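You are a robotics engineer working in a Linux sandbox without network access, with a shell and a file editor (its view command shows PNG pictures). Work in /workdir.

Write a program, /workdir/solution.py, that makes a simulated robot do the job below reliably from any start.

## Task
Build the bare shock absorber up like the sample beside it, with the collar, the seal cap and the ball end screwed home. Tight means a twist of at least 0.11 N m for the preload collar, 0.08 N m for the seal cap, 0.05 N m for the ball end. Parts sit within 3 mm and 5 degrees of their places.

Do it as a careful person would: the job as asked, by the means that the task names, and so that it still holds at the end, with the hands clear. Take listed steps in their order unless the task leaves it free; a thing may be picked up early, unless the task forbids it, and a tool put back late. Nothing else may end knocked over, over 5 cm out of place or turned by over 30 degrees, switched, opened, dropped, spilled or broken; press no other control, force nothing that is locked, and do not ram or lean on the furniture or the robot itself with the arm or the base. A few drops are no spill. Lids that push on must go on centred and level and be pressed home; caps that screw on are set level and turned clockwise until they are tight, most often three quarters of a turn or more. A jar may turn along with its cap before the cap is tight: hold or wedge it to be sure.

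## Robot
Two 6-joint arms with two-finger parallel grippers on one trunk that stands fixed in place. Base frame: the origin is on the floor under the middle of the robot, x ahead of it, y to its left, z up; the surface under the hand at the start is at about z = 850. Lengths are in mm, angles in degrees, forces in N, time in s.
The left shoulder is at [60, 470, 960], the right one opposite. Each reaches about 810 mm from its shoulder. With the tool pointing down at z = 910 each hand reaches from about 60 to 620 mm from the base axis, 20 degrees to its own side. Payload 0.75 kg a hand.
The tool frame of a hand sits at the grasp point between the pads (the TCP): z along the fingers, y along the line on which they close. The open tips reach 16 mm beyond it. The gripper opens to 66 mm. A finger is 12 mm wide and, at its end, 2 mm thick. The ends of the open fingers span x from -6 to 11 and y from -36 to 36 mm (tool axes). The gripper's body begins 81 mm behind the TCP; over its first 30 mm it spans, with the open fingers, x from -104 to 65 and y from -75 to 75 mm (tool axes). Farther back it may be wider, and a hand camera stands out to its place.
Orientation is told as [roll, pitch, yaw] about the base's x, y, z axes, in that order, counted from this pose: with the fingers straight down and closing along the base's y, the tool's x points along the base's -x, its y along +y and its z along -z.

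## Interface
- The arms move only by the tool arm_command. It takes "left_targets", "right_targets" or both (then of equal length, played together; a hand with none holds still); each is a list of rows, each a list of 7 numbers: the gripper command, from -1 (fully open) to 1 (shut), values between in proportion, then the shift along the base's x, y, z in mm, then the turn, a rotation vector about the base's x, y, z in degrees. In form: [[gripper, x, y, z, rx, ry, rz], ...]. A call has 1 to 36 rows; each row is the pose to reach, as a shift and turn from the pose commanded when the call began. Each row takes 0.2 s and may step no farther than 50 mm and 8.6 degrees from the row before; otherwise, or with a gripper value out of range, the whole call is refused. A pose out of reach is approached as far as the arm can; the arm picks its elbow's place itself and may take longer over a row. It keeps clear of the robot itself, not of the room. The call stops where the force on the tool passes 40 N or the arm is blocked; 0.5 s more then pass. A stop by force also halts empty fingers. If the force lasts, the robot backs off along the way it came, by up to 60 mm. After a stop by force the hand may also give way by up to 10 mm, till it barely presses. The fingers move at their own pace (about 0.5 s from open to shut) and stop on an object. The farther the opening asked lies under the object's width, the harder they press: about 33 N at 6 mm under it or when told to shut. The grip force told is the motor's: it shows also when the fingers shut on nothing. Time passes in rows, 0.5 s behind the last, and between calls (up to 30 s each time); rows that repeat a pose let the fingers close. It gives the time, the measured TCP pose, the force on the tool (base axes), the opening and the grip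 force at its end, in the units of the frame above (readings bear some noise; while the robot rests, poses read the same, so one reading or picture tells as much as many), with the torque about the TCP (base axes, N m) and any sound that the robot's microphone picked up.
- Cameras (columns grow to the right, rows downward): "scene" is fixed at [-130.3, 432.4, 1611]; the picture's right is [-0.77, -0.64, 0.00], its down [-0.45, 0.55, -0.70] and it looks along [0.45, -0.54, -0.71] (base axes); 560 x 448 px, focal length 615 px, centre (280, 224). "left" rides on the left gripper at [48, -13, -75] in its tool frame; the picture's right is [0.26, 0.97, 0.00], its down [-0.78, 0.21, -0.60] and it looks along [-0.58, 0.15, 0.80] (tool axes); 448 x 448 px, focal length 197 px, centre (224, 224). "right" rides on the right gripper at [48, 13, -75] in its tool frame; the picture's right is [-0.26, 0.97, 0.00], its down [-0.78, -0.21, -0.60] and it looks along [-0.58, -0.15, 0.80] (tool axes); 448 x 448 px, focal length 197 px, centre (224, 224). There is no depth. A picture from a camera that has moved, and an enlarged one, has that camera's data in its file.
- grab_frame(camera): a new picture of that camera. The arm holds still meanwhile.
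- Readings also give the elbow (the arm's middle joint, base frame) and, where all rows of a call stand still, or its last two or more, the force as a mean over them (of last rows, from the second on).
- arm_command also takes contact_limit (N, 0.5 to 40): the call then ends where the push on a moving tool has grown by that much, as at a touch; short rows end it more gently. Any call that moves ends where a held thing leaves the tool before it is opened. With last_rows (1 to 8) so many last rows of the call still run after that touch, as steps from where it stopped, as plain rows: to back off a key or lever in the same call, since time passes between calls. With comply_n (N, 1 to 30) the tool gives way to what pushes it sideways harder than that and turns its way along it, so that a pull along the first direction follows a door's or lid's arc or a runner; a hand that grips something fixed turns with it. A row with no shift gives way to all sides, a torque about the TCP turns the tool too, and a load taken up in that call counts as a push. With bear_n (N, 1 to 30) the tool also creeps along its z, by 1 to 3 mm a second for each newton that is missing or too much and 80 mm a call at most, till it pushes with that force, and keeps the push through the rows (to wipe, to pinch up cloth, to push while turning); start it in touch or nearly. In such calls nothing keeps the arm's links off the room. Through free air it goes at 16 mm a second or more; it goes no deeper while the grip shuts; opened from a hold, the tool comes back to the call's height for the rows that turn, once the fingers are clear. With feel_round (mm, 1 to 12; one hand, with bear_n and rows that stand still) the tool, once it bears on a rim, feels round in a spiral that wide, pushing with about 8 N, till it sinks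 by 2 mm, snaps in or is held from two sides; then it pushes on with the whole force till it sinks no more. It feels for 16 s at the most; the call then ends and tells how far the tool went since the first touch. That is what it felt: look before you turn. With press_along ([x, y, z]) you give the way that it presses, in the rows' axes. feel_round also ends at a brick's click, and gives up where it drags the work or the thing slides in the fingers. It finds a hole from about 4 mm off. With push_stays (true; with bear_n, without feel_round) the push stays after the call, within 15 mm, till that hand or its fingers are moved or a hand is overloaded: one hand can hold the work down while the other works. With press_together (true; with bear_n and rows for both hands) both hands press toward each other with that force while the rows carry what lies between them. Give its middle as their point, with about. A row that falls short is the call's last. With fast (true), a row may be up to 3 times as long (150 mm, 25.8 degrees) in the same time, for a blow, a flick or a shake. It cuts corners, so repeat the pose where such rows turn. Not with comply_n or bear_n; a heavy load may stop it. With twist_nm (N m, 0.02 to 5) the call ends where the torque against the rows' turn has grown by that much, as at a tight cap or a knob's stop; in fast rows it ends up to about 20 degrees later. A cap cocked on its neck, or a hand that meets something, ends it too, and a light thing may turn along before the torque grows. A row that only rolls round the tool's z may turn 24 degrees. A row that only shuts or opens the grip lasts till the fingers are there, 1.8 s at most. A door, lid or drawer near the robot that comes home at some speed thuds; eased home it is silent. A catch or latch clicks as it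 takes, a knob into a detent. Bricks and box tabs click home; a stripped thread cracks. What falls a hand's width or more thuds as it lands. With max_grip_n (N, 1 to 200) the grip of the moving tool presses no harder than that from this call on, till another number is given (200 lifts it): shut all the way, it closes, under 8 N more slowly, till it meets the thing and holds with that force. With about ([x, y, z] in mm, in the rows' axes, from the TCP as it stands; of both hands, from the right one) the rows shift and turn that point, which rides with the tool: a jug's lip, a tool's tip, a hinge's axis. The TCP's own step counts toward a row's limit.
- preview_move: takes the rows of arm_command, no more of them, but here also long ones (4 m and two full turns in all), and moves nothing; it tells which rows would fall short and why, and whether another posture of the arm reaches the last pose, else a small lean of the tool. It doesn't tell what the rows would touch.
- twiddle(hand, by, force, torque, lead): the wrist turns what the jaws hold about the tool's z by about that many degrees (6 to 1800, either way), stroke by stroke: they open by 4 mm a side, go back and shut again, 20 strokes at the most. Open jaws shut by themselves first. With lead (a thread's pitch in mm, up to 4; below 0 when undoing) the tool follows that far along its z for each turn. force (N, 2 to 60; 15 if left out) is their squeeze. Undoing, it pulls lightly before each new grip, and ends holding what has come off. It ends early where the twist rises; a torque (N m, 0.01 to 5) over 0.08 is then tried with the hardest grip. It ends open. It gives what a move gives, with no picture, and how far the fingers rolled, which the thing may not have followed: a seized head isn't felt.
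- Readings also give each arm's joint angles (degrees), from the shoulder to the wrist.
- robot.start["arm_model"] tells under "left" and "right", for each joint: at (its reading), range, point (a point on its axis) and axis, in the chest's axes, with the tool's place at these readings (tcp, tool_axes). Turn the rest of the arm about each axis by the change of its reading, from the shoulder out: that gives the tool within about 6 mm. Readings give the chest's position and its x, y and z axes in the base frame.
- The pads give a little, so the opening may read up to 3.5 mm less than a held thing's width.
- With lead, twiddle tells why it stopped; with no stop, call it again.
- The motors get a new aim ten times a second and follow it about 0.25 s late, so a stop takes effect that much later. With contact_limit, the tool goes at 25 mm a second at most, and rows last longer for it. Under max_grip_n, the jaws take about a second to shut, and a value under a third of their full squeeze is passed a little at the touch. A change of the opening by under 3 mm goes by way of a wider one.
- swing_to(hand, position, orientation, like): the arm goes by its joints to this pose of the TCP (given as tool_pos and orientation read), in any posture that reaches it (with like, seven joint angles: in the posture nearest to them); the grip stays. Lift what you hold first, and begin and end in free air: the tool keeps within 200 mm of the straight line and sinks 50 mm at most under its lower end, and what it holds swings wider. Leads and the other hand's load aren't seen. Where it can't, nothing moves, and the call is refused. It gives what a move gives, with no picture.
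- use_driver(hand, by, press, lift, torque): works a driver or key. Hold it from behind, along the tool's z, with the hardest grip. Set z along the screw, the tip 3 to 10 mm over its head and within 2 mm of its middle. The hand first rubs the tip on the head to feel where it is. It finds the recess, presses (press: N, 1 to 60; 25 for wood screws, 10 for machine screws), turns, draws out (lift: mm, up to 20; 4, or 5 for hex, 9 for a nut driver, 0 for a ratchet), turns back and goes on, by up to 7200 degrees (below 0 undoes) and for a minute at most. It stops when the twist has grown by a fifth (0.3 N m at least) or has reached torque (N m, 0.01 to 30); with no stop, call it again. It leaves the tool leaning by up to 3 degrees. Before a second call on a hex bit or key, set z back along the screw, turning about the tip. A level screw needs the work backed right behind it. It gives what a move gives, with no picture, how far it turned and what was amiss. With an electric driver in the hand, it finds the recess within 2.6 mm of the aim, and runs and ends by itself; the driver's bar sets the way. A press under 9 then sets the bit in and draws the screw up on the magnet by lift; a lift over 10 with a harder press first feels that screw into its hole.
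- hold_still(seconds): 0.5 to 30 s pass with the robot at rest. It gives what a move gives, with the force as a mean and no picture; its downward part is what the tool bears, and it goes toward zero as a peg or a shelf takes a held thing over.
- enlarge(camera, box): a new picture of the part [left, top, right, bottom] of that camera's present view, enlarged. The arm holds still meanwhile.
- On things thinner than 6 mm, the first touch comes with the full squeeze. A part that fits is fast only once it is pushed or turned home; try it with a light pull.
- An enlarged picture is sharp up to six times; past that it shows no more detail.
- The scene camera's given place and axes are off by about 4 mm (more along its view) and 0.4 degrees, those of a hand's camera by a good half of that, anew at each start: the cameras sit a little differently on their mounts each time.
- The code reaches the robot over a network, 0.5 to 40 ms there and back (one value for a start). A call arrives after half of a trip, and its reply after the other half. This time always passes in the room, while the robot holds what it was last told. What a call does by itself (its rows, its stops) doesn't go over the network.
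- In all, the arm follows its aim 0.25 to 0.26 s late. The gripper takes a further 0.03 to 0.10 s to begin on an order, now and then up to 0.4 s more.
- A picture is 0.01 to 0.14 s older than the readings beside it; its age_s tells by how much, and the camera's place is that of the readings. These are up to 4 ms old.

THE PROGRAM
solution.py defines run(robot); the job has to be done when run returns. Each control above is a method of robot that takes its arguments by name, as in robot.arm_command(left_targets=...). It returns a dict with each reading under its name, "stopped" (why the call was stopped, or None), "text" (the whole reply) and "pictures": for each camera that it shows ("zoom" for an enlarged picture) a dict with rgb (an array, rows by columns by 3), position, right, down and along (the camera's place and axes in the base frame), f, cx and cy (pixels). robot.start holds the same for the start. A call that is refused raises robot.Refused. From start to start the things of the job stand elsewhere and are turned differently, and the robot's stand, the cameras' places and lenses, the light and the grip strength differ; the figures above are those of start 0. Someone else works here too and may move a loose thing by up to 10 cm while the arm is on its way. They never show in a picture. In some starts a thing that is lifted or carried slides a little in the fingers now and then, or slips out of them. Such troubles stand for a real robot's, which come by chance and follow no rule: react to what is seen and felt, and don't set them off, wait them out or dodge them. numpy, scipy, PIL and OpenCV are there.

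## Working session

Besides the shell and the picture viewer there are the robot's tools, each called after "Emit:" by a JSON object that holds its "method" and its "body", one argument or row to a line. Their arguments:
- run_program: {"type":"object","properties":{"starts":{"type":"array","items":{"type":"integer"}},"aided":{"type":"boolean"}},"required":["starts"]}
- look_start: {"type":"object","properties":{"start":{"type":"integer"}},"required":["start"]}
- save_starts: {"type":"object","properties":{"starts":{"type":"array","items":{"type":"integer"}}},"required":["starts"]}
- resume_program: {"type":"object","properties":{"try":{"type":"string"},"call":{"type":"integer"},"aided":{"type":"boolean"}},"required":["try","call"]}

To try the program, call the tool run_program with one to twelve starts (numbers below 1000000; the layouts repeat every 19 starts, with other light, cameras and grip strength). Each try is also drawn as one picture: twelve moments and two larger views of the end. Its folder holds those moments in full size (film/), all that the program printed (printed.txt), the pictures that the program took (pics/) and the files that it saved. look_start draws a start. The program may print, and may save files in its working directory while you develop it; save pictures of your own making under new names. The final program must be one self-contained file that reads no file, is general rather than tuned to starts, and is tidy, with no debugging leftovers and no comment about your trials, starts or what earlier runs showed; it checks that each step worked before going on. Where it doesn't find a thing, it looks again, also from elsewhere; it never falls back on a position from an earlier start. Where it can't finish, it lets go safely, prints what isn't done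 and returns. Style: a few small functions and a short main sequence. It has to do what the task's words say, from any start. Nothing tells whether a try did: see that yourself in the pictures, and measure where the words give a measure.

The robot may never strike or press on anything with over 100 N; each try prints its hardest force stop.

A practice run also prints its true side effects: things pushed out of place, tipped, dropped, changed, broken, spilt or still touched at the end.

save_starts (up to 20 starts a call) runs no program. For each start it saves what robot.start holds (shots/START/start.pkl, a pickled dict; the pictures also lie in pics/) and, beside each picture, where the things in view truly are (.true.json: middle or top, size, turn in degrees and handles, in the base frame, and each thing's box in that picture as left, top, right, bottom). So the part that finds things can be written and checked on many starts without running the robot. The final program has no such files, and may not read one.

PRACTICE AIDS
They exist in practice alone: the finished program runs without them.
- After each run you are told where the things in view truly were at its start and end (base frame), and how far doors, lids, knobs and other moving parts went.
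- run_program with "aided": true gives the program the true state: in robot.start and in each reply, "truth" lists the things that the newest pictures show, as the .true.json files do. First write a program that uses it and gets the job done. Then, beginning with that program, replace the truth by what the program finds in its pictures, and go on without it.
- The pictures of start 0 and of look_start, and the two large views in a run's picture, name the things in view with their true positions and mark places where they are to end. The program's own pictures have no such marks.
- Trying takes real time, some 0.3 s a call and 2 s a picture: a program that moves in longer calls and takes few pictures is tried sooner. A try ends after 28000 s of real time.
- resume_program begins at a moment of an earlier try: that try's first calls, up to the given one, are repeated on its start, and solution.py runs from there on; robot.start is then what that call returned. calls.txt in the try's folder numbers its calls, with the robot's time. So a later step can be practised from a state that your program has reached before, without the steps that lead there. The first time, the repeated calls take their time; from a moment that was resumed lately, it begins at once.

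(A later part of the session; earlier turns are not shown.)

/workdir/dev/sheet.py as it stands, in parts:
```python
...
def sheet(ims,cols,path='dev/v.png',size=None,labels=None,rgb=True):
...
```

Emit:
{"method": "run_program", "body": {
  "starts": [20,22,24,25,27,29,31,34,35,37],
  "aided": true
}}

```text
start 20: the program ran to its end; ended at 26 s after 34 calls; force stops 0; side effects: none; picture: runs/014_start20/film.png
truly, at the start (base frame, mm): bump stop middle [261.0, -11.0, 855.0], turned 86.0 degrees; spacer ring middle [408.0, 206.0, 854.0], turned -52.0 degrees; shock spring middle [387.0, 80.0, 882.0], turned -138.0 degrees; spring cup middle [405.0, 414.0, 856.0], turned 103.0 degrees; preload collar middle [446.0, 13.0, 854.0], turned 142.0 degrees; seal cap middle [266.0, 276.0, 856.0], turned -91.0 degrees; ball end middle [311.0, 53.0, 864.0], turned -110.0 degrees; steering wheel middle [516.0, 306.0, 1002.0], turned to 0.0 degrees (shut 0.0, open 35.0); steering trim knob middle [557.0, 318.0, 1043.0], turned to -0.0 degrees (shut -90.0, open 90.0); transmitter power switch middle [557.0, 367.0, 1042.0], slid to 0.0 (shut 0.0, open 8.0); truing lever middle [576.0, 53.0, 1005.0], turned to -0.0 degrees (shut 0.0, open 28.0); yellow-ringed spare front wheel middle [510.0, 200.0, 867.0], turned -90.0 degrees; radio transmitter middle [560.0, 332.0, 966.0], turned -90.0 degrees; truer switch middle [544.0, 104.0, 890.0], slid to 0.0 (shut 0.0, open 12.0); sanding block middle [540.0, -165.0, 865.0], turned 0.0 degrees; truer arbor middle [583.0, 30.0, 920.0], turned to -0.0 degrees (shut 0.0, open 360.0)
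truly, at the end (base frame, mm): bump stop middle [261.0, -11.0, 855.0], turned 86.0 degrees; spacer ring middle [408.0, 206.0, 854.0], turned -52.0 degrees; shock spring middle [387.0, 80.0, 882.0], turned -138.0 degrees; spring cup middle [405.0, 414.0, 856.0], turned 103.0 degrees; preload collar middle [446.0, 13.0, 854.0], turned 142.0 degrees; seal cap middle [266.0, 276.0, 856.0], turned -91.0 degrees; ball end middle [311.0, 53.0, 864.0], turned -110.0 degrees; transmitter power switch middle [557.0, 367.0, 1042.0], slid to 0.0 (shut 0.0, open 8.0); steering wheel middle [516.0, 306.0, 1002.0], turned to 0.0 degrees (shut 0.0, open 35.0); steering trim knob middle [557.0, 318.0, 1043.0], turned to -0.0 degrees (shut -90.0, open 90.0); radio transmitter middle [560.0, 332.0, 966.0], turned -90.0 degrees; red charging lead middle [573.0, 535.0, 853.0]; black charging lead middle [576.0, 542.0, 854.0]; yellow-ringed spare front wheel middle [510.0, 200.0, 867.0], turned -90.0 degrees; battery pack middle [506.0, 753.0, 869.0], turned -90.0 degrees
truly, parts that move: steering wheel turns from 0 (shut) to 35 (open) degrees: 0 at the start, 0 to 0 on the way, 0 at the end; steering trim knob turns from -90 (shut) to 90 (open) degrees: -0 at the start, -0 to -0 on the way, -0 at the end; transmitter power switch slides from 0 (shut) to 8 (open) mm: 0 at the start, 0 to 0 on the way, 0 at the end; truing lever turns from 0 (shut) to 28 (open) degrees: -0 at the start, -0 to -0 on the way, -0 at the end; truer switch slides from 0 (shut) to 12 (open) mm: 0 at the start, 0 to 0 on the way, 0 at the end; truer arbor turns from 0 (shut) to 360 (open) degrees: -0 at the start, -0 to -0 on the way, -0 at the end
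[0] t=0 scene l share 0.00
[1] t=6 fingers l share 0.78 [ 1.18 -0.13  2.38 -0.03 -0.    0.04]
[2] t=6 stand l share 0.92 [-6.66 -5.02 -1.03 -1.95  1.59  0.01]
[3] t=10 stand l share 0.92 [ 0.33 -1.08  0.46 -0.2  -0.39 -0.02]
[4] t=16 stand l share 0.91 [ 0.04  0.21  0.    0.05  0.03 -0.02]
cal [ 0.63  0.01  0.08 -2.6   0.51  0.11  0.65 -3.68  2.25  0.05 -0.1  -0.06  0.15 -0.05 -0.  ]
[5] t=20 tile l share 0.00
[6] t=20 far preload collar l share 0.00
[7] t=20 far bump stop l share 0.00
[8] t=20 far shock spring l share 0.00
[9] t=20 far ball end l share 0.00
[10] t=22 tile l share 0.00
[11] t=22 far spacer ring l share 0.00
[12] t=22 far seal cap l share 0.00
[13] t=22 far bump stop l share 0.00
[14] t=22 far shock spring l share 0.00
[15] t=22 far ball end l share 0.00
[16] t=24 tile l share 0.00
[17] t=24 far spacer ring l share 0.00
[18] t=24 far seal cap l share 0.00
[19] t=24 far shock spring l share 0.00
[20] t=24 far spring cup l share 0.00
[21] t=24 far ball end l share 0.00
[22] t=26 tile l share 0.00
[23] t=26 far spacer ring l share 0.00
[24] t=26 far seal cap l share 0.00
[25] t=26 far spring cup l share 0.00

start 22: the program ran to its end; ended at 26 s after 33 calls; force stops 0; side effects: none; picture: runs/014_start22/film.png
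truly, at the start (base frame, mm): bump stop middle [292.0, -98.0, 855.0], turned 8.0 degrees; spacer ring middle [373.0, 449.0, 854.0], turned -94.0 degrees; shock spring middle [250.0, 54.0, 882.0], turned 121.0 degrees; spring cup middle [299.0, 343.0, 856.0], turned -17.0 degrees; preload collar middle [400.0, 158.0, 854.0], turned -31.0 degrees; seal cap middle [381.0, 309.0, 856.0], turned 131.0 degrees; ball end middle [409.0, -56.0, 864.0], turned -71.0 degrees; steering wheel middle [516.0, 306.0, 1002.0], turned to 0.0 degrees (shut 0.0, open 35.0); steering trim knob middle [557.0, 318.0, 1043.0], turned to -0.0 degrees (shut -90.0, open 90.0); transmitter power switch middle [557.0, 367.0, 1042.0], slid to 0.0 (shut 0.0, open 8.0); yellow-ringed spare front wheel middle [510.0, 200.0, 867.0], turned -90.0 degrees; radio transmitter middle [560.0, 332.0, 966.0], turned -90.0 degrees; truing lever middle [576.0, 53.0, 1005.0], turned to -0.0 degrees (shut 0.0, open 28.0); sanding block middle [540.0, -165.0, 865.0], turned 0.0 degrees; truer arbor middle [583.0, 30.0, 920.0], turned to -0.0 degrees (shut 0.0, open 360.0); tyre truer middle [600.0, 30.0, 910.0], turned -90.0 degrees
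truly, at the end (base frame, mm): bump stop middle [292.0, -98.0, 855.0], turned 8.0 degrees; spacer ring middle [373.0, 449.0, 854.0], turned -94.0 degrees; shock spring middle [250.0, 54.0, 882.0], turned 121.0 degrees; spring cup middle [299.0, 343.0, 856.0], turned -17.0 degrees; preload collar middle [400.0, 158.0, 854.0], turned -31.0 degrees; seal cap middle [381.0, 309.0, 856.0], turned 131.0 degrees; ball end middle [409.0, -56.0, 864.0], turned -71.0 degrees; transmitter power switch middle [557.0, 367.0, 1042.0], slid to 0.0 (shut 0.0, open 8.0); steering wheel middle [516.0, 306.0, 1002.0], turned to 0.0 degrees (shut 0.0, open 35.0); steering trim knob middle [557.0, 318.0, 1043.0], turned to -0.0 degrees (shut -90.0, open 90.0); radio transmitter middle [560.0, 332.0, 966.0], turned -90.0 degrees; red charging lead middle [573.0, 535.0, 853.0]; yellow-ringed spare front wheel middle [510.0, 200.0, 867.0], turned -90.0 degrees
truly, parts that move: steering wheel turns from 0 (shut) to 35 (open) degrees: 0 at the start, 0 to 0 on the way, 0 at the end; steering trim knob turns from -90 (shut) to 90 (open) degrees: -0 at the start, -0 to -0 on the way, -0 at the end; transmitter power switch slides from 0 (shut) to 8 (open) mm: 0 at the start, 0 to 0 on the way, 0 at the end; truing lever turns from 0 (shut) to 28 (open) degrees: -0 at the start, -0 to -0 on the way, -0 at the end; truer arbor turns from 0 (shut) to 360 (open) degrees: -0 at the start, -0 to -0 on the way, -0 at the end; truer switch slides from 0 (shut) to 12 (open) mm: 0 at the start, 0 to 0 on the way, 0 at the end
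[0] t=0 scene l share 0.00
[1] t=6 fingers l share 0.90 [ 1.3  -1.88 -2.45  0.05  0.   -0.08]
[2] t=6 stand l share 0.83 [ 6.43  0.69 -3.6   1.35 -2.28 -1.28]
[3] t=9 stand l share 0.86 [ 0.8  -0.67  0.4  -0.08  0.18  0.02]
[4] t=15 stand l share 0.88 [ 0.45  0.02  0.29  0.01 -0.29 -0.09]
cal [-0.98 -0.1   0.05  2.7   0.31  0.88  0.64  2.84  2.31 -0.   -0.06 -0.06 -0.12  0.21 -0.01]
[5] t=19 tile l share 0.00
[6] t=19 far preload collar l share 0.00
[7] t=19 far bump stop l share 0.00
[8] t=19 far ball end l share 0.00
[9] t=21 tile l share 0.00
[10] t=21 far preload collar l share 0.00
[11] t=21 far seal cap l share 0.00
[12] t=21 far bump stop l share 0.00
[13] t=21 far shock spring l share 0.00
[14] t=21 far spring cup l share 0.00
[15] t=21 far ball end l share 0.00
[16] t=24 tile l share 0.00
[17] t=24 far preload collar l share 0.00
[18] t=24 far spacer ring l share 0.00
[19] t=24 far seal cap l share 0.00
[20] t=24 far spring cup l share 0.00
[21] t=26 tile l share 0.00
[22] t=26 far spacer ring l share 0.00
[23] t=26 far seal cap l share 0.00
[24] t=26 far spring cup l share 0.00

start 24: the program crashed; ended at 24 s after 13 calls; force stops 0; side effects: none; picture: runs/014_start24/film.png
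truly, at the start (base frame, mm): bump stop middle [370.0, 137.0, 855.0], turned 58.0 degrees; spacer ring middle [515.0, 176.0, 854.0], turned -62.0 degrees; shock spring middle [461.0, -78.0, 882.0], turned -45.0 degrees; spring cup middle [358.0, 342.0, 856.0], turned 78.0 degrees; preload collar middle [553.0, 18.0, 854.0], turned 127.0 degrees; seal cap middle [505.0, 222.0, 856.0], turned -178.0 degrees; ball end middle [349.0, 15.0, 864.0], turned -39.0 degrees; steering wheel middle [616.0, 206.0, 1002.0], turned to 0.0 degrees (shut 0.0, open 35.0); steering trim knob middle [657.0, 218.0, 1043.0], turned to -0.0 degrees (shut -90.0, open 90.0); radio transmitter middle [660.0, 232.0, 966.0], turned -90.0 degrees; yellow-ringed spare front wheel middle [610.0, 100.0, 867.0], turned -90.0 degrees; truing lever middle [676.0, -47.0, 1005.0], turned to -0.0 degrees (shut 0.0, open 28.0); truer switch middle [644.0, 4.0, 890.0], slid to 0.0 (shut 0.0, open 12.0)
truly, at the end (base frame, mm): bump stop middle [370.0, 137.0, 855.0], turned 58.0 degrees; spacer ring middle [515.0, 176.0, 854.0], turned -62.0 degrees; shock spring middle [461.0, -78.0, 882.0], turned -45.0 degrees; spring cup middle [358.0, 342.0, 856.0], turned 78.0 degrees; preload collar middle [553.0, 18.0, 854.0], turned 127.0 degrees; seal cap middle [505.0, 222.0, 856.0], turned -178.0 degrees; ball end middle [349.0, 15.0, 864.0], turned -39.0 degrees; steering wheel middle [616.0, 206.0, 1002.0], turned to 0.0 degrees (shut 0.0, open 35.0); steering trim knob middle [657.0, 218.0, 1043.0], turned to -0.0 degrees (shut -90.0, open 90.0); truing lever middle [676.0, -47.0, 1005.0], turned to -0.0 degrees (shut 0.0, open 28.0); yellow-ringed spare front wheel middle [610.0, 100.0, 867.0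], turned -90.0 degrees; truer switch middle [644.0, 4.0, 890.0], slid to 0.0 (shut 0.0, open 12.0); radio transmitter middle [660.0, 232.0, 966.0], turned -90.0 degrees; truer arbor middle [683.0, -70.0, 920.0], turned to -0.0 degrees (shut 0.0, open 360.0); tyre truer middle [700.0, -70.0, 910.0], turned -90.0 degrees
truly, parts that move: steering wheel turns from 0 (shut) to 35 (open) degrees: 0 at the start, 0 to 0 on the way, 0 at the end; steering trim knob turns from -90 (shut) to 90 (open) degrees: -0 at the start, -0 to -0 on the way, -0 at the end; truing lever turns from 0 (shut) to 28 (open) degrees: -0 at the start, -0 to -0 on the way, -0 at the end; truer switch slides from 0 (shut) to 12 (open) mm: 0 at the start, 0 to 0 on the way, 0 at the end; truer arbor turns from 0 (shut) to 360 (open) degrees: -0 at the start, -0 to -0 on the way, -0 at the end; transmitter power switch slides from 0 (shut) to 8 (open) mm: 0 at the start, 0 to 0 on the way, 0 at the end; throttle trigger turns from 0 (shut) to 24 (open) degrees: -0 at the start, -0 to -0 on the way, -0 at the end
[0] t=0 scene l share 0.00
[1] t=6 fingers l share 0.94 [ 1.3  -3.18 -1.82  0.03 -0.   -0.02]
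[2] t=6 stand l share 0.92 [-0.35  2.81 -3.53  0.34  0.76 -1.76]
[3] t=10 stand l share 0.89 [-0.57 -0.19  1.37 -0.07  0.09 -0.09]
[4] t=15 stand l share 0.90 [-0.56  0.31 -0.32 -0.08 -0.04  0.01]
cal [-0.08  0.   -0.3  -0.71 -0.52  1.43 -6.3  -3.31  0.17  0.12 -0.19 -0.04 -0.04  0.07 -0.02]
[5] t=24 fingers r share 0.90 [-1.28 -0.39  1.83  0.03 -0.   -0.06]
[6] t=24 stand r share 0.89 [ 9.63 -6.79 -4.56 -2.73 -1.28  2.99]
Traceback (most recent call last):
  File "solution.py", line 730, in run
    arm=min(bench.arms,key=lambda a:norm(a.shoulder-target)+150*(not a.sightings)); prepare(bench,arm)
                                                                                    ~~~~~~~^^^^^^^^^^^
  File "solution.py", line 683, in prepare
    bench.travel(arm,pose(S[:3,3]+d+TIPS*UP,turn((yaw/2+dy)*UP)@DOWNWARD))
    ~~~~~~~~~~~~^^^^^^^^^^^^^^^^^^^^^^^^^^^^^^^^^^^^^^^^^^^^^^^^^^^^^^^^^^
  File "solution.py", line 650, in travel
    arm.move(self.aloft(arm, arm.tool()), self.aloft(arm, T))
    ~~~~~~~~^^^^^^^^^^^^^^^^^^^^^^^^^^^^^^^^^^^^^^^^^^^^^^^^^
  File "solution.py", line 441, in move
    path += self.path_to(goal, pace, path[-1]) + [self.angles_for(goal)] * (goal is not goals[-1])
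            ~~~~~~~~~~~~^^^^^^^^^^^^^^^^^^^^^^
  File "solution.py", line 426, in path_to
    raise Trouble(f"the {self.side} arm does not reach {goal[:3, 3].round()}")
<run_path>.Trouble: the right arm does not reach [ 411.   24. 1042.]

start 25: the program ran to its end; ended at 24 s after 31 calls; force stops 0; side effects: none; picture: runs/014_start25/film.png
truly, at the start (base frame, mm): bump stop middle [436.0, 125.0, 855.0], turned -42.0 degrees; spacer ring middle [373.0, 342.0, 854.0], turned 124.0 degrees; shock spring middle [423.0, -44.0, 882.0], turned 5.0 degrees; spring cup middle [429.0, 381.0, 856.0], turned 45.0 degrees; preload collar middle [314.0, 42.0, 854.0], turned 111.0 degrees; seal cap middle [446.0, 70.0, 856.0], turned 50.0 degrees; ball end middle [250.0, 98.0, 864.0], turned -26.0 degrees; steering wheel middle [516.0, 306.0, 1002.0], turned to 0.0 degrees (shut 0.0, open 35.0); steering trim knob middle [557.0, 318.0, 1043.0], turned to -0.0 degrees (shut -90.0, open 90.0); transmitter power switch middle [557.0, 367.0, 1042.0], slid to 0.0 (shut 0.0, open 8.0); radio transmitter middle [560.0, 332.0, 966.0], turned -90.0 degrees; yellow-ringed spare front wheel middle [510.0, 200.0, 867.0], turned -90.0 degrees; truing lever middle [576.0, 53.0, 1005.0], turned to -0.0 degrees (shut 0.0, open 28.0); truer switch middle [544.0, 104.0, 890.0], slid to 0.0 (shut 0.0, open 12.0); truer arbor middle [583.0, 30.0, 920.0], turned to -0.0 degrees (shut 0.0, open 360.0); tyre truer middle [600.0, 30.0, 910.0], turned -90.0 degrees
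truly, at the end (base frame, mm): bump stop middle [436.0, 125.0, 855.0], turned -42.0 degrees; spacer ring middle [373.0, 342.0, 854.0], turned 124.0 degrees; shock spring middle [423.0, -44.0, 882.0], turned 5.0 degrees; spring cup middle [429.0, 381.0, 856.0], turned 45.0 degrees; preload collar middle [314.0, 42.0, 854.0], turned 111.0 degrees; seal cap middle [446.0, 70.0, 856.0], turned 50.0 degrees; ball end middle [250.0, 98.0, 864.0], turned -26.0 degrees; transmitter power switch middle [557.0, 367.0, 1042.0], slid to 0.0 (shut 0.0, open 8.0); steering wheel middle [516.0, 306.0, 1002.0], turned to 0.0 degrees (shut 0.0, open 35.0); steering trim knob middle [557.0, 318.0, 1043.0], turned to -0.0 degrees (shut -90.0, open 90.0); radio transmitter middle [560.0, 332.0, 966.0], turned -90.0 degrees; red charging lead middle [573.0, 535.0, 853.0]; black charging lead middle [576.0, 542.0, 854.0]; yellow-ringed spare front wheel middle [510.0, 200.0, 867.0], turned -90.0 degrees; pack C connector middle [506.0, 739.0, 879.0], turned to -0.0 degrees (shut 0.0, open 40.0); battery pack middle [506.0, 753.0, 869.0], turned -90.0 degrees
truly, parts that move: steering wheel turns from 0 (shut) to 35 (open) degrees: 0 at the start, 0 to 0 on the way, 0 at the end; steering trim knob turns from -90 (shut) to 90 (open) degrees: -0 at the start, -0 to -0 on the way, -0 at the end; transmitter power switch slides from 0 (shut) to 8 (open) mm: 0 at the start, 0 to 0 on the way, 0 at the end; truing lever turns from 0 (shut) to 28 (open) degrees: -0 at the start, -0 to -0 on the way, -0 at the end; truer switch slides from 0 (shut) to 12 (open) mm: 0 at the start, 0 to 0 on the way, 0 at the end; truer arbor turns from 0 (shut) to 360 (open) degrees: -0 at the start, -0 to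 -0 on the way, -0 at the end; pack C connector turns from 0 (shut) to 40 (open) degrees: -0 at the start, -0 to -0 on the way, -0 at the end
[0] t=0 scene l share 0.00
[1] t=4 fingers l share 0.92 [-1.12  0.26 -2.38  0.01 -0.01  0.02]
[2] t=4 stand l share 0.77 [ 3.67 -9.08 -1.94 -1.12 -2.18  0.29]
[3] t=8 stand l share 0.83 [ 0.64 -0.1  -0.1   0.04  0.25 -0.04]
[4] t=13 stand l share 0.84 [ 0.47  0.35  0.33  0.08 -0.23  0.07]
cal [-0.21 -0.18  0.04  1.04  2.   -0.28  8.11  1.98  2.32  0.09  0.06 -0.07 -0.24  0.32  0.  ]
[5] t=17 tile l share 0.00
[6] t=17 far preload collar l share 0.00
[7] t=17 far seal cap l share 0.00
[8] t=17 far bump stop l share 0.00
[9] t=17 far shock spring l share 0.00
[10] t=20 tile l share 0.00
[11] t=20 far preload collar l share 0.00
[12] t=20 far spacer ring l share 0.00
[13] t=20 far bump stop l share 0.00
[14] t=20 far ball end l share 0.00
[15] t=22 tile l share 0.00
[16] t=22 far spacer ring l share 0.00
[17] t=22 far bump stop l share 0.00
[18] t=22 far spring cup l share 0.00
[19] t=22 far ball end l share 0.00
[20] t=24 tile l share 0.00
[21] t=24 far spacer ring l share 0.00
[22] t=24 far spring cup l share 0.00

start 27: the program crashed; ended at 34 s after 17 calls; force stops 0; side effects: none; picture: runs/014_start27/film.png
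truly, at the start (base frame, mm): bump stop middle [233.0, 177.0, 855.0], turned 70.0 degrees; spacer ring middle [403.0, 104.0, 854.0], turned -141.0 degrees; shock spring middle [446.0, -188.0, 882.0], turned 165.0 degrees; spring cup middle [346.0, 236.0, 856.0], turned 5.0 degrees; preload collar middle [244.0, 79.0, 854.0], turned -172.0 degrees; seal cap middle [333.0, 335.0, 856.0], turned -9.0 degrees; ball end middle [300.0, 176.0, 864.0], turned -102.0 degrees; steering wheel middle [516.0, 206.0, 1002.0], turned to 0.0 degrees (shut 0.0, open 35.0); steering trim knob middle [557.0, 218.0, 1043.0], turned to -0.0 degrees (shut -90.0, open 90.0); transmitter power switch middle [557.0, 267.0, 1042.0], slid to 0.0 (shut 0.0, open 8.0); truing lever middle [576.0, -47.0, 1005.0], turned to -0.0 degrees (shut 0.0, open 28.0); radio transmitter middle [560.0, 232.0, 966.0], turned -90.0 degrees; truer switch middle [544.0, 4.0, 890.0], slid to 0.0 (shut 0.0, open 12.0); yellow-ringed spare front wheel middle [510.0, 100.0, 867.0], turned -90.0 degrees; truer arbor middle [583.0, -70.0, 920.0], turned to -0.0 degrees (shut 0.0, open 360.0); tyre truer middle [600.0, -70.0, 910.0], turned -90.0 degrees
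truly, at the end (base frame, mm): bump stop middle [233.0, 177.0, 855.0], turned 70.0 degrees; spacer ring middle [403.0, 104.0, 854.0], turned -141.0 degrees; shock spring middle [446.0, -188.0, 882.0], turned 165.0 degrees; spring cup middle [346.0, 236.0, 856.0], turned 5.0 degrees; preload collar middle [244.0, 79.0, 854.0], turned -172.0 degrees; seal cap middle [333.0, 335.0, 856.0], turned -9.0 degrees; ball end middle [300.0, 176.0, 864.0], turned -102.0 degrees; steering wheel middle [516.0, 206.0, 1002.0], turned to 0.0 degrees (shut 0.0, open 35.0); yellow-ringed spare front wheel middle [510.0, 100.0, 867.0], turned -90.0 degrees; steering trim knob middle [557.0, 218.0, 1043.0], turned to -0.0 degrees (shut -90.0, open 90.0); truer switch middle [544.0, 4.0, 890.0], slid to 0.0 (shut 0.0, open 12.0); truing lever middle [576.0, -47.0, 1005.0], turned to -0.0 degrees (shut 0.0, open 28.0); radio transmitter middle [560.0, 232.0, 966.0], turned -90.0 degrees; transmitter power switch middle [557.0, 267.0, 1042.0], slid to 0.0 (shut 0.0, open 8.0); throttle trigger middle [560.0, 259.0, 951.0], turned to -0.0 degrees (shut 0.0, open 24.0); tyre truer middle [600.0, -70.0, 910.0], turned -90.0 degrees
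truly, parts that move: steering wheel turns from 0 (shut) to 35 (open) degrees: 0 at the start, 0 to 0 on the way, 0 at the end; steering trim knob turns from -90 (shut) to 90 (open) degrees: -0 at the start, -0 to -0 on the way, -0 at the end; transmitter power switch slides from 0 (shut) to 8 (open) mm: 0 at the start, 0 to 0 on the way, 0 at the end; truing lever turns from 0 (shut) to 28 (open) degrees: -0 at the start, -0 to -0 on the way, -0 at the end; truer switch slides from 0 (shut) to 12 (open) mm: 0 at the start, 0 to 0 on the way, 0 at the end; truer arbor turns from 0 (shut) to 360 (open) degrees: -0 at the start, -0 to -0 on the way, -0 at the end; throttle trigger turns from 0 (shut) to 24 (open) degrees: -0 at the start, -0 to -0 on the way, -0 at the end
[0] t=0 scene l share 0.00
[1] t=6 fingers l share 0.93 [-1.31  0.2  -0.68 -0.03  0.    0.06]
[2] t=6 stand l share 0.79 [-12.31   3.28  -1.1   -1.48   4.88  -0.94]
[3] t=10 stand l share 0.82 [-0.5  -2.08  0.33 -1.08 -0.62  0.01]
[4] t=15 stand l share 0.80 [ 0.14  0.06  0.18 -0.07  0.03  0.08]
cal [ 1.12  0.01  0.07 -5.14 -1.06  0.29 -7.58 -7.42  0.89  0.08 -0.2  -0.04  0.07 -0.28 -0.  ]
[5] t=24 fingers r share 0.90 [-1.91 -0.19  1.76  0.01  0.   -0.04]
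[6] t=24 stand r share 0.86 [ 0.84 -9.76 -8.07 -2.04  1.14 -2.99]
[7] t=28 stand r share 0.85 [ 1.76  0.03  0.99 -0.19 -0.69 -0.33]
[8] t=34 stand r share 0.85 [ 0.39  0.8   0.04 -0.    0.12  0.07]
cal [-0.75 -0.17 -0.48  2.03 -1.75 -3.69 -9.31 -1.18  0.84  0.07  0.16  0.    0.26  0.01 -0.04]
Traceback (most recent call last):
  File "solution.py", line 731, in run
    bench.travel(arm,lookout(arm,target,250))
    ~~~~~~~~~~~~^^^^^^^^^^^^^^^^^^^^^^^^^^^^^
  File "solution.py", line 650, in travel
    arm.move(self.aloft(arm, arm.tool()), self.aloft(arm, T))
    ~~~~~~~~^^^^^^^^^^^^^^^^^^^^^^^^^^^^^^^^^^^^^^^^^^^^^^^^^
  File "solution.py", line 441, in move
    path += self.path_to(goal, pace, path[-1]) + [self.angles_for(goal)] * (goal is not goals[-1])
            ~~~~~~~~~~~~^^^^^^^^^^^^^^^^^^^^^^
  File "solution.py", line 426, in path_to
    raise Trouble(f"the {self.side} arm does not reach {goal[:3, 3].round()}")
<run_path>.Trouble: the right arm does not reach [ 305.   82. 1039.]

start 29: the program ran to its end; ended at 51 s after 42 calls; force stops 0; side effects: none; picture: runs/014_start29/film.png
truly, at the start (base frame, mm): bump stop middle [326.0, -75.0, 855.0], turned -93.0 degrees; spacer ring middle [436.0, 383.0, 854.0], turned -2.0 degrees; shock spring middle [411.0, -2.0, 882.0], turned -162.0 degrees; spring cup middle [458.0, 227.0, 856.0], turned 121.0 degrees; preload collar middle [503.0, 46.0, 854.0], turned 107.0 degrees; seal cap middle [374.0, 366.0, 856.0], turned -108.0 degrees; ball end middle [296.0, 121.0, 864.0], turned 66.0 degrees; steering wheel middle [566.0, 256.0, 1002.0], turned to 0.0 degrees (shut 0.0, open 35.0); steering trim knob middle [607.0, 268.0, 1043.0], turned to -0.0 degrees (shut -90.0, open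 90.0); transmitter power switch middle [607.0, 317.0, 1042.0], slid to 0.0 (shut 0.0, open 8.0); yellow-ringed spare front wheel middle [560.0, 150.0, 867.0], turned -90.0 degrees; radio transmitter middle [610.0, 282.0, 966.0], turned -90.0 degrees; truing lever middle [626.0, 3.0, 1005.0], turned to -0.0 degrees (shut 0.0, open 28.0); truer switch middle [594.0, 54.0, 890.0], slid to 0.0 (shut 0.0, open 12.0); truer arbor middle [633.0, -20.0, 920.0], turned to -0.0 degrees (shut 0.0, open 360.0); sanding block middle [590.0, -215.0, 865.0], turned 0.0 degrees
truly, at the end (base frame, mm): bump stop middle [326.0, -75.0, 855.0], turned -93.0 degrees; spacer ring middle [436.0, 383.0, 854.0], turned -2.0 degrees; shock spring middle [411.0, -2.0, 882.0], turned -162.0 degrees; spring cup middle [458.0, 227.0, 856.0], turned 121.0 degrees; preload collar middle [503.0, 46.0, 854.0], turned 107.0 degrees; seal cap middle [374.0, 366.0, 856.0], turned -108.0 degrees; ball end middle [296.0, 121.0, 864.0], turned 66.0 degrees; transmitter power switch middle [607.0, 317.0, 1042.0], slid to 0.0 (shut 0.0, open 8.0); steering wheel middle [566.0, 256.0, 1002.0], turned to 0.0 degrees (shut 0.0, open 35.0); steering trim knob middle [607.0, 268.0, 1043.0], turned to -0.0 degrees (shut -90.0, open 90.0); radio transmitter middle [610.0, 282.0, 966.0], turned -90.0 degrees; red charging lead middle [623.0, 485.0, 853.0]; black charging lead middle [626.0, 492.0, 854.0]; yellow-ringed spare front wheel middle [560.0, 150.0, 867.0], turned -90.0 degrees
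truly, parts that move: steering wheel turns from 0 (shut) to 35 (open) degrees: 0 at the start, 0 to 0 on the way, 0 at the end; steering trim knob turns from -90 (shut) to 90 (open) degrees: -0 at the start, -0 to -0 on the way, -0 at the end; transmitter power switch slides from 0 (shut) to 8 (open) mm: 0 at the start, 0 to 0 on the way, 0 at the end; truing lever turns from 0 (shut) to 28 (open) degrees: -0 at the start, -0 to -0 on the way, -0 at the end; truer switch slides from 0 (shut) to 12 (open) mm: 0 at the start, 0 to 0 on the way, 0 at the end; truer arbor turns from 0 (shut) to 360 (open) degrees: -0 at the start, -0 to -0 on the way, -0 at the end; throttle trigger turns from 0 (shut) to 24 (open) degrees: -0 at the start, -0 to -0 on the way, -0 at the end
[0] t=0 scene l share 0.00
[1] t=6 fingers l share 0.98 [ 1.76  0.83 -3.2   0.03 -0.   -0.03]
[2] t=6 stand l share 0.84 [13.17  6.91 -8.31  3.84 -3.55  1.49]
[3] t=10 stand l share 0.89 [ 0.48  1.49  0.83  1.5   0.72 -0.42]
[4] t=16 stand l share 0.87 [-0.02  0.46 -0.33  0.08 -0.2   0.12]
cal [-1.13 -0.32 -0.18  5.52 -0.04 -0.78  3.68  8.23  2.32  0.15  0.19 -0.09 -0.07  0.09  0.01]
[5] t=24 fingers r share 0.91 [ 2.86  2.39 -0.98  0.03 -0.   -0.07]
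[6] t=24 stand r share 0.82 [-2.14  8.12  0.21  1.75 -0.22 -1.18]
[7] t=28 stand r share 0.72 [-0.59 -0.35 -0.12  0.04  0.18  0.07]
[8] t=34 stand r share 0.72 [-0.25  0.45  0.71 -0.06 -0.02  0.03]
cal [ 0.04 -0.13  0.01  0.35  1.56 -1.36  5.47 -1.74  1.15  0.19  0.14 -0.05  0.03  0.18 -0.02]
[9] t=38 tile r share 0.00
[10] t=38 far bump stop r share 0.00
[11] t=38 far shock spring r share 0.00
[12] t=38 far ball end r share 0.00
[13] t=46 tile l share 0.00
[14] t=46 far preload collar l share 0.00
[15] t=46 far bump stop l share 0.00
[16] t=46 far shock spring l share 0.00
[17] t=46 far spring cup l share 0.00
[18] t=46 far ball end l share 0.00
[19] t=48 tile l share 0.00
[20] t=48 far preload collar l share 0.00
[21] t=48 far spacer ring l share 0.00
[22] t=48 far seal cap l share 0.00
[23] t=48 far spring cup l share 0.00
[24] t=48 far ball end l share 0.00
[25] t=51 tile l share 0.00
[26] t=51 far spacer ring l share 0.00
[27] t=51 far seal cap l share 0.00
[28] t=51 far spring cup l share 0.00

start 31: the program crashed; ended at 66 s after 39 calls; force stops 0; side effects: none; picture: runs/014_start31/film.png
truly, at the start (base frame, mm): bump stop middle [388.0, 15.0, 855.0], turned -39.0 degrees; spacer ring middle [469.0, 303.0, 854.0], turned 25.0 degrees; shock spring middle [453.0, -90.0, 882.0], turned 52.0 degrees; spring cup middle [359.0, 333.0, 856.0], turned 140.0 degrees; preload collar middle [447.0, 0.0, 854.0], turned 136.0 degrees; seal cap middle [528.0, 294.0, 856.0], turned -134.0 degrees; ball end middle [460.0, 60.0, 864.0], turned -178.0 degrees; steering wheel middle [616.0, 306.0, 1002.0], turned to 0.0 degrees (shut 0.0, open 35.0); truing lever middle [676.0, 53.0, 1005.0], turned to -0.0 degrees (shut 0.0, open 28.0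); yellow-ringed spare front wheel middle [610.0, 200.0, 867.0], turned -90.0 degrees; truer switch middle [644.0, 104.0, 890.0], slid to 0.0 (shut 0.0, open 12.0); steering trim knob middle [657.0, 318.0, 1043.0], turned to -0.0 degrees (shut -90.0, open 90.0)
truly, at the end (base frame, mm): bump stop middle [388.0, 15.0, 855.0], turned -39.0 degrees; spacer ring middle [469.0, 303.0, 854.0], turned 25.0 degrees; shock spring middle [453.0, -90.0, 882.0], turned 52.0 degrees; spring cup middle [359.0, 333.0, 856.0], turned 140.0 degrees; preload collar middle [447.0, 0.0, 854.0], turned 136.0 degrees; seal cap middle [528.0, 294.0, 856.0], turned -134.0 degrees; ball end middle [460.0, 60.0, 864.0], turned -178.0 degrees; steering wheel middle [616.0, 306.0, 1002.0], turned to 0.0 degrees (shut 0.0, open 35.0); transmitter power switch middle [657.0, 367.0, 1042.0], slid to 0.0 (shut 0.0, open 8.0); steering trim knob middle [657.0, 318.0, 1043.0], turned to -0.0 degrees (shut -90.0, open 90.0)
truly, parts that move: steering wheel turns from 0 (shut) to 35 (open) degrees: 0 at the start, 0 to 0 on the way, 0 at the end; truing lever turns from 0 (shut) to 28 (open) degrees: -0 at the start, -0 to -0 on the way, -0 at the end; truer switch slides from 0 (shut) to 12 (open) mm: 0 at the start, 0 to 0 on the way, 0 at the end; steering trim knob turns from -90 (shut) to 90 (open) degrees: -0 at the start, -0 to -0 on the way, -0 at the end; transmitter power switch slides from 0 (shut) to 8 (open) mm: 0 at the start, 0 to 0 on the way, 0 at the end; truer arbor turns from 0 (shut) to 360 (open) degrees: -0 at the start, -0 to -0 on the way, -0 at the end
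  2.57 -0.04  0.19 -0.59]
[4] t=15 stand r share 0.13 [-2.26  3.75 -3.43 -1.41  0.43 -1.05]
cal [0. 0. 0. 0. 0. 0. 0. 0. 0. 0. 0. 0. 0. 0. 0.]
[5] t=19 fingers r share 0.93 [-0.02 -0.    0.04  0.01 -0.   -0.02]
[6] t=19 stand r share 0.19 [23.16 -1.51 18.56 -3.69  4.04 -4.09]
[7] t=23 stand r share 0.08 [ 3.05  3.75  1.15 -0.55  0.21 -0.28]
[8] t=28 stand r share 0.15 [ 3.77  1.16  0.78 -0.08  0.79  0.04]
cal [0. 0. 0. 0. 0. 0. 0. 0. 0. 0. 0. 0. 0. 0. 0.]
[9] t=32 tile r share 0.00
[10] t=35 fingers r share 0.97 [ 0.01 -0.   -0.03  0.01 -0.   -0.01]
[11] t=35 stand r share 0.21 [-31.05  19.64   1.86   2.28   3.84  -2.68]
[12] t=39 stand r share 0.09 [ 4.24  3.25 -0.69 -0.58  1.01 -0.63]
[13] t=44 stand r share 0.14 [ 2.11 -2.43  2.43  1.24  1.56 -1.79]
cal [0. 0. 0. 0. 0. 0. 0. 0. 0. 0. 0. 0. 0. 0. 0.]
[14] t=48 tile r share 0.00
[15] t=50 fingers r share 0.96 [-0.01  0.    0.02  0.   -0.   -0.01]
[16] t=50 stand r share 0.22 [24.57  1.58 16.95  0.05  4.5  -3.15]
[17] t=54 stand r share 0.10 [ 1.   -6.24  5.17 -0.48  0.11 -1.06]
[18] t=59 stand r share 0.12 [-3.    3.63 -0.69 -1.73  0.05 -0.97]
cal [0. 0. 0. 0. 0. 0. 0. 0. 0. 0. 0. 0. 0. 0. 0.]
[19] t=62 tile r share 0.00
[20] t=62 far bump stop r share 0.00
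[21] t=62 far shock spring r share 0.00
Traceback (most recent call last):
  File "solution.py", line 730, in run
    arm=min(bench.arms,key=lambda a:norm(a.shoulder-target)+150*(not a.sightings)); prepare(bench,arm)
                                                                                    ~~~~~~~^^^^^^^^^^^
  File "solution.py", line 683, in prepare
    bench.travel(arm,pose(S[:3,3]+d+TIPS*UP,turn((yaw/2+dy)*UP)@DOWNWARD))
    ~~~~~~~~~~~~^^^^^^^^^^^^^^^^^^^^^^^^^^^^^^^^^^^^^^^^^^^^^^^^^^^^^^^^^^
  File "solution.py", line 650, in travel
    arm.move(self.aloft(arm, arm.tool()), self.aloft(arm, T))
    ~~~~~~~~^^^^^^^^^^^^^^^^^^^^^^^^^^^^^^^^^^^^^^^^^^^^^^^^^
  File "solution.py", line 441, in move
    path += self.path_to(goal, pace, path[-1]) + [self.angles_for(goal)] * (goal is not goals[-1])
            ~~~~~~~~~~~~^^^^^^^^^^^^^^^^^^^^^^
  File "solution.py", line 426, in path_to
    raise Trouble(f"the {self.side} arm does not reach {goal[:3, 3].round()}")
<run_path>.Trouble: the left arm does not reach [ 301. -207. 1112.]

start 34: the program ran to its end; ended at 25 s after 35 calls; force stops 0; side effects: none; picture: runs/014_start34/film.png
truly, at the start (base frame, mm): bump stop middle [298.0, -103.0, 855.0], turned 63.0 degrees; spacer ring middle [251.0, -198.0, 854.0], turned 88.0 degrees; shock spring middle [397.0, -178.0, 882.0], turned -12.0 degrees; spring cup middle [390.0, -250.0, 856.0], turned 83.0 degrees; preload collar middle [385.0, -333.0, 854.0], turned 157.0 degrees; seal cap middle [327.0, -352.0, 856.0], turned 68.0 degrees; ball end middle [252.0, -325.0, 864.0], turned -86.0 degrees; truing lever middle [575.0, -347.0, 1005.0], turned to -0.0 degrees (shut 0.0, open 28.0); pack C connector middle [506.0,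 339.0, 879.0], turned to -0.0 degrees (shut 0.0, open 40.0); truer arbor middle [583.0, -370.0, 920.0], turned to -0.0 degrees (shut 0.0, open 360.0); battery pack middle [507.0, 353.0, 869.0], turned -90.0 degrees; truer switch middle [544.0, -296.0, 890.0], slid to 0.0 (shut 0.0, open 12.0); pack D connector middle [606.0, 339.0, 879.0], turned to -0.0 degrees (shut 0.0, open 40.0); yellow-ringed spare front wheel middle [510.0, -200.0, 867.0], turned -90.0 degrees; tyre truer middle [600.0, -370.0, 910.0], turned -90.0 degrees; battery pack middle [607.0, 353.0, 869.0], turned -90.0 degrees
truly, at the end (base frame, mm): bump stop middle [298.0, -103.0, 855.0], turned 63.0 degrees; spacer ring middle [251.0, -198.0, 854.0], turned 88.0 degrees; shock spring middle [397.0, -178.0, 882.0], turned -12.0 degrees; spring cup middle [390.0, -250.0, 856.0], turned 83.0 degrees; preload collar middle [385.0, -333.0, 854.0], turned 157.0 degrees; seal cap middle [327.0, -352.0, 856.0], turned 68.0 degrees; ball end middle [252.0, -325.0, 864.0], turned -86.0 degrees; steering wheel middle [515.0, -94.0, 1002.0], turned to 0.0 degrees (shut 0.0, open 35.0); transmitter power switch middle [557.0, -33.0, 1042.0], slid to 0.0 (shut 0.0, open 8.0); steering trim knob middle [557.0, -82.0, 1043.0], turned to -0.0 degrees (shut -90.0, open 90.0); radio transmitter middle [560.0, -68.0, 966.0], turned -90.0 degrees; yellow-ringed spare front wheel middle [510.0, -200.0, 867.0], turned -90.0 degrees; pack C connector middle [506.0, 339.0, 879.0], turned to -0.0 degrees (shut 0.0, open 40.0); red charging lead middle [573.0, 135.0, 853.0]; black charging lead middle [576.0, 142.0, 854.0]; charging lead plug middle [515.0, 227.0, 853.0], turned 0.0 degrees
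truly, parts that move: truing lever turns from 0 (shut) to 28 (open) degrees: -0 at the start, -0 to -0 on the way, -0 at the end; pack C connector turns from 0 (shut) to 40 (open) degrees: -0 at the start, -0 to -0 on the way, -0 at the end; truer arbor turns from 0 (shut) to 360 (open) degrees: -0 at the start, -0 to -0 on the way, -0 at the end; truer switch slides from 0 (shut) to 12 (open) mm: 0 at the start, 0 to 0 on the way, 0 at the end; pack D connector turns from 0 (shut) to 40 (open) degrees: -0 at the start, -0 to -0 on the way, -0 at the end; steering wheel turns from 0 (shut) to 35 (open) degrees: 0 at the start, 0 to 0 on the way, 0 at the end; steering trim knob turns from -90 (shut) to 90 (open) degrees: -0 at the start, -0 to -0 on the way, -0 at the end; throttle trigger turns from 0 (shut) to 24 (open) degrees: -0 at the start, -0 to -0 on the way, -0 at the end
[0] t=0 scene l share 0.00
[1] t=4 fingers r share 1.00 [-0.99 -1.86 -2.48  0.03  0.   -0.06]
[2] t=4 stand r share 0.78 [ 3.28  5.08 -3.92  0.56 -1.39  1.2 ]
[3] t=8 stand r share 0.82 [ 0.42 -0.07  0.18  0.17  0.11 -0.11]
[4] t=14 stand r share 0.81 [ 0.45  0.49  0.15 -0.16 -0.17  0.04]
cal [-0.56 -0.16 -0.04  0.58  1.74  0.69  4.3   2.13  2.59  0.09  0.07 -0.07 -0.13 -0.15  0.01]
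[5] t=18 tile r share 0.00
[6] t=18 far preload collar r share 0.00
[7] t=18 far seal cap r share 0.00
[8] t=18 far spring cup r share 0.00
[9] t=18 far ball end r share 0.00
[10] t=21 tile r share 0.00
[11] t=21 far preload collar r share 0.00
[12] t=21 far spacer ring r share 0.00
[13] t=21 far seal cap r share 0.00
[14] t=21 far bump stop r share 0.00
[15] t=21 far shock spring r share 0.00
[16] t=21 far spring cup r share 0.00
[17] t=21 far ball end r share 0.00
[18] t=23 tile r share 0.00
[19] t=23 far preload collar r share 0.00
[20] t=23 far spacer ring r share 0.00
[21] t=23 far bump stop r share 0.00
[22] t=23 far shock spring r share 0.00
[23] t=23 far spring cup r share 0.00
[24] t=25 tile r share 0.00
[25] t=25 far bump stop r share 0.00
[26] t=25 far shock spring r share 0.00

start 35: the program ran to its end; ended at 46 s after 40 calls; force stops 0; side effects: none; picture: runs/014_start35/film.png
truly, at the start (base frame, mm): bump stop middle [290.0, 71.0, 855.0], turned 8.0 degrees; spacer ring middle [425.0, 304.0, 854.0], turned -8.0 degrees; shock spring middle [360.0, -146.0, 882.0], turned 12.0 degrees; spring cup middle [493.0, -44.0, 856.0], turned 166.0 degrees; preload collar middle [444.0, -99.0, 854.0], turned 136.0 degrees; seal cap middle [455.0, 99.0, 856.0], turned -82.0 degrees; ball end middle [317.0, -214.0, 864.0], turned -86.0 degrees; steering wheel middle [566.0, 156.0, 1002.0], turned to 0.0 degrees (shut 0.0, open 35.0); steering trim knob middle [607.0, 168.0, 1043.0], turned to -0.0 degrees (shut -90.0, open 90.0); transmitter power switch middle [607.0, 217.0, 1042.0], slid to 0.0 (shut 0.0, open 8.0); yellow-ringed spare front wheel middle [560.0, 50.0, 867.0], turned -90.0 degrees; truing lever middle [626.0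, -97.0, 1005.0], turned to -0.0 degrees (shut 0.0, open 28.0); radio transmitter middle [610.0, 182.0, 966.0], turned -90.0 degrees; truer arbor middle [633.0, -120.0, 920.0], turned to -0.0 degrees (shut 0.0, open 360.0); sanding block middle [590.0, -315.0, 865.0], turned 0.0 degrees
truly, at the end (base frame, mm): bump stop middle [290.0, 71.0, 855.0], turned 8.0 degrees; spacer ring middle [425.0, 304.0, 854.0], turned -8.0 degrees; shock spring middle [360.0, -146.0, 882.0], turned 12.0 degrees; spring cup middle [493.0, -44.0, 856.0], turned 166.0 degrees; preload collar middle [444.0, -99.0, 854.0], turned 136.0 degrees; seal cap middle [455.0, 99.0, 856.0], turned -82.0 degrees; ball end middle [317.0, -214.0, 864.0], turned -86.0 degrees; transmitter power switch middle [607.0, 217.0, 1042.0], slid to 0.0 (shut 0.0, open 8.0); steering wheel middle [566.0, 156.0, 1002.0], turned to 0.0 degrees (shut 0.0, open 35.0); steering trim knob middle [607.0, 168.0, 1043.0], turned to -0.0 degrees (shut -90.0, open 90.0); radio transmitter middle [610.0, 182.0, 966.0], turned -90.0 degrees; red charging lead middle [623.0, 385.0, 853.0]; black charging lead middle [626.0, 392.0, 854.0]; yellow-ringed spare front wheel middle [560.0, 50.0, 867.0], turned -90.0 degrees; battery pack middle [556.0, 603.0, 869.0], turned -90.0 degrees
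truly, parts that move: steering wheel turns from 0 (shut) to 35 (open) degrees: 0 at the start, 0 to 0 on the way, 0 at the end; steering trim knob turns from -90 (shut) to 90 (open) degrees: -0 at the start, -0 to -0 on the way, -0 at the end; transmitter power switch slides from 0 (shut) to 8 (open) mm: 0 at the start, 0 to 0 on the way, 0 at the end; truing lever turns from 0 (shut) to 28 (open) degrees: -0 at the start, -0 to -0 on the way, -0 at the end; truer arbor turns from 0 (shut) to 360 (open) degrees: -0 at the start, -0 to -0 on the way, -0 at the end; truer switch slides from 0 (shut) to 12 (open) mm: 0 at the start, 0 to 0 on the way, 0 at the end; throttle trigger turns from 0 (shut) to 24 (open) degrees: -0 at the start, -0 to -0 on the way, -0 at the end
[0] t=0 scene l share 0.00
[1] t=6 fingers r share 0.96 [ 2.29 -1.4  -2.12 -0.01 -0.   -0.02]
[2] t=6 stand r share 0.90 [ 1.17 -2.51 -3.42 -0.42  0.32 -0.44]
[3] t=10 stand r share 0.86 [-0.56  0.18  0.35 -0.16 -0.39  0.03]
[4] t=16 stand r share 0.90 [-0.08  0.46  0.02 -0.05  0.17  0.03]
cal [-0.24 -0.09 -0.25  0.42 -0.38 -0.57 -2.77  0.25  0.47  0.14  0.22 -0.01  0.24  0.11 -0.01]
[5] t=20 tile r share 0.00
[6] t=20 far preload collar r share 0.00
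[7] t=20 far shock spring r share 0.00
[8] t=20 far ball end r share 0.00
[9] t=22 tile r share 0.00
[10] t=22 far preload collar r share 0.00
[11] t=22 far seal cap r share 0.00
[12] t=22 far bump stop r share 0.00
[13] t=22 far shock spring r share 0.00
[14] t=22 far spring cup r share 0.00
[15] t=22 far ball end r share 0.00
[16] t=30 fingers l share 0.67 [-0.06  1.85 -0.58 -0.01  0.    0.01]
[17] t=30 stand l share 0.95 [-10.47   0.81  -1.31  -0.77   2.48  -5.75]
[18] t=34 stand l share 0.95 [-0.3  -1.18  0.69 -0.89 -0.46  0.12]
[19] t=40 stand l share 0.92 [-1.3   0.37 -0.08 -0.22  0.35 -0.01]
cal [ 1.1   0.05 -0.15 -4.34 -0.26  5.22 -4.55 -5.91 -0.2   0.18 -0.26 -0.05  0.24 -0.11 -0.05]
[20] t=44 tile l share 0.00
[21] t=44 far spacer ring l share 0.00
[22] t=44 far seal cap l share 0.00
[23] t=44 far bump stop l share 0.00
[24] t=46 tile l share 0.00
[25] t=46 far spacer ring l share 0.00
[26] t=46 far seal cap l share 0.00
[27] t=46 far bump stop l share 0.00

start 37: the program ran to its end; ended at 26 s after 34 calls; force stops 0; side effects: none; picture: runs/014_start37/film.png
truly, at the start (base frame, mm): bump stop middle [459.0, 240.0, 855.0], turned -88.0 degrees; spacer ring middle [310.0, 289.0, 854.0], turned -135.0 degrees; shock spring middle [428.0, -94.0, 882.0], turned -179.0 degrees; spring cup middle [501.0, 126.0, 856.0], turned 90.0 degrees; preload collar middle [480.0, -56.0, 854.0], turned -84.0 degrees; seal cap middle [349.0, 350.0, 856.0], turned 126.0 degrees; ball end middle [330.0, 28.0, 864.0], turned 68.0 degrees; steering wheel middle [566.0, 306.0, 1002.0], turned to 0.0 degrees (shut 0.0, open 35.0); steering trim knob middle [607.0, 318.0, 1043.0], turned to -0.0 degrees (shut -90.0, open 90.0); transmitter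 power switch middle [607.0, 367.0, 1042.0], slid to 0.0 (shut 0.0, open 8.0); yellow-ringed spare front wheel middle [560.0, 200.0, 867.0], turned -90.0 degrees; radio transmitter middle [610.0, 332.0, 966.0], turned -90.0 degrees; truing lever middle [626.0, 53.0, 1005.0], turned to -0.0 degrees (shut 0.0, open 28.0); truer switch middle [594.0, 104.0, 890.0], slid to 0.0 (shut 0.0, open 12.0); sanding block middle [590.0, -165.0, 865.0], turned 0.0 degrees; truer arbor middle [633.0, 30.0, 920.0], turned to -0.0 degrees (shut 0.0, open 360.0)
truly, at the end (base frame, mm): bump stop middle [459.0, 240.0, 855.0], turned -88.0 degrees; spacer ring middle [310.0, 289.0, 854.0], turned -135.0 degrees; shock spring middle [428.0, -94.0, 882.0], turned -179.0 degrees; spring cup middle [501.0, 126.0, 856.0], turned 90.0 degrees; preload collar middle [480.0, -56.0, 854.0], turned -84.0 degrees; seal cap middle [349.0, 350.0, 856.0], turned 126.0 degrees; ball end middle [330.0, 28.0, 864.0], turned 68.0 degrees; transmitter power switch middle [607.0, 367.0, 1042.0], slid to 0.0 (shut 0.0, open 8.0); steering wheel middle [566.0, 306.0, 1002.0], turned to 0.0 degrees (shut 0.0, open 35.0); steering trim knob middle [607.0, 318.0, 1043.0], turned to -0.0 degrees (shut -90.0, open 90.0); radio transmitter middle [610.0, 332.0, 966.0], turned -90.0 degrees; red charging lead middle [623.0, 535.0, 853.0]; black charging lead middle [626.0, 542.0, 854.0]; yellow-ringed spare front wheel middle [560.0, 200.0, 867.0], turned -90.0 degrees; battery pack middle [557.0, 753.0, 869.0], turned -90.0 degrees
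truly, parts that move: steering wheel turns from 0 (shut) to 35 (open) degrees: 0 at the start, 0 to 0 on the way, 0 at the end; steering trim knob turns from -90 (shut) to 90 (open) degrees: -0 at the start, -0 to -0 on the way, -0 at the end; transmitter power switch slides from 0 (shut) to 8 (open) mm: 0 at the start, 0 to 0 on the way, 0 at the end; truing lever turns from 0 (shut) to 28 (open) degrees: -0 at the start, -0 to -0 on the way, -0 at the end; truer switch slides from 0 (shut) to 12 (open) mm: 0 at the start, 0 to 0 on the way, 0 at the end; truer arbor turns from 0 (shut) to 360 (open) degrees: -0 at the start, -0 to -0 on the way, -0 at the end
[0] t=0 scene l share 0.00
[1] t=5 fingers l share 0.95 [ 3.69  0.59 -5.79 -0.   -0.    0.02]
[2] t=5 stand l share 0.86 [ 4.34 -0.02 -3.47  0.88 -1.72 -0.8 ]
[3] t=9 stand l share 0.89 [ 0.35 -0.22  0.3  -0.03  0.19  0.02]
[4] t=15 stand l share 0.85 [ 0.23  0.23  0.03  0.15 -0.18 -0.06]
cal [-0.49 -0.15 -0.05  1.95  0.52  0.81  2.53  2.5   1.62  0.04  0.   -0.05 -0.12  0.25 -0.01]
[5] t=19 tile l share 0.00
[6] t=19 far preload collar l share 0.00
[7] t=19 far shock spring l share 0.00
[8] t=19 far spring cup l share 0.00
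[9] t=19 far ball end l share 0.00
[10] t=21 tile l share 0.00
[11] t=21 far preload collar l share 0.00
[12] t=21 far spacer ring l share 0.00
[13] t=21 far seal cap l share 0.00
[14] t=21 far bump stop l share 0.00
[15] t=21 far shock spring l share 0.00
[16] t=21 far spring cup l share 0.00
[17] t=21 far ball end l share 0.00
[18] t=24 tile l share 0.00
[19] t=24 far spacer ring l share 0.00
[20] t=24 far seal cap l share 0.00
[21] t=24 far bump stop l share 0.00
[22] t=24 far spring cup l share 0.00
[23] t=26 tile l share 0.00
[24] t=26 far seal cap l share 0.00
[25] t=26 far bump stop l share 0.00
```

```bash
cd /workdir && cat > dev/data.py <<'E'
import pickle,glob,sys
sys.path.insert(0,'/workdir'); sys.path.insert(0,'/workdir/dev')
def views(pattern,tag):
    out=[]
    for f in sorted(glob.glob(f'/workdir/runs/{pattern}/t[0-9]*.pkl')):
        v=pickle.load(open(f,'rb'))
        if v['tag'].startswith(tag) and '014_start31' not in f: v['file']=f; v['name']=f.split('/')[-2].split('start')[1]+':'+f[-7:-4]; out.append(v)
    return out
E
python3 - <<'E'
import sys; sys.path.insert(0,'/workdir/dev')
from data import *; from sheet import sheet
V=views('014*','tile'); print(len(V))
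V=V[::2][:15]
sheet([v['pic']['rgb'] for v in V],5,size=(330,330),labels=[v['name'] for v in V])
E
```

```text
28
```

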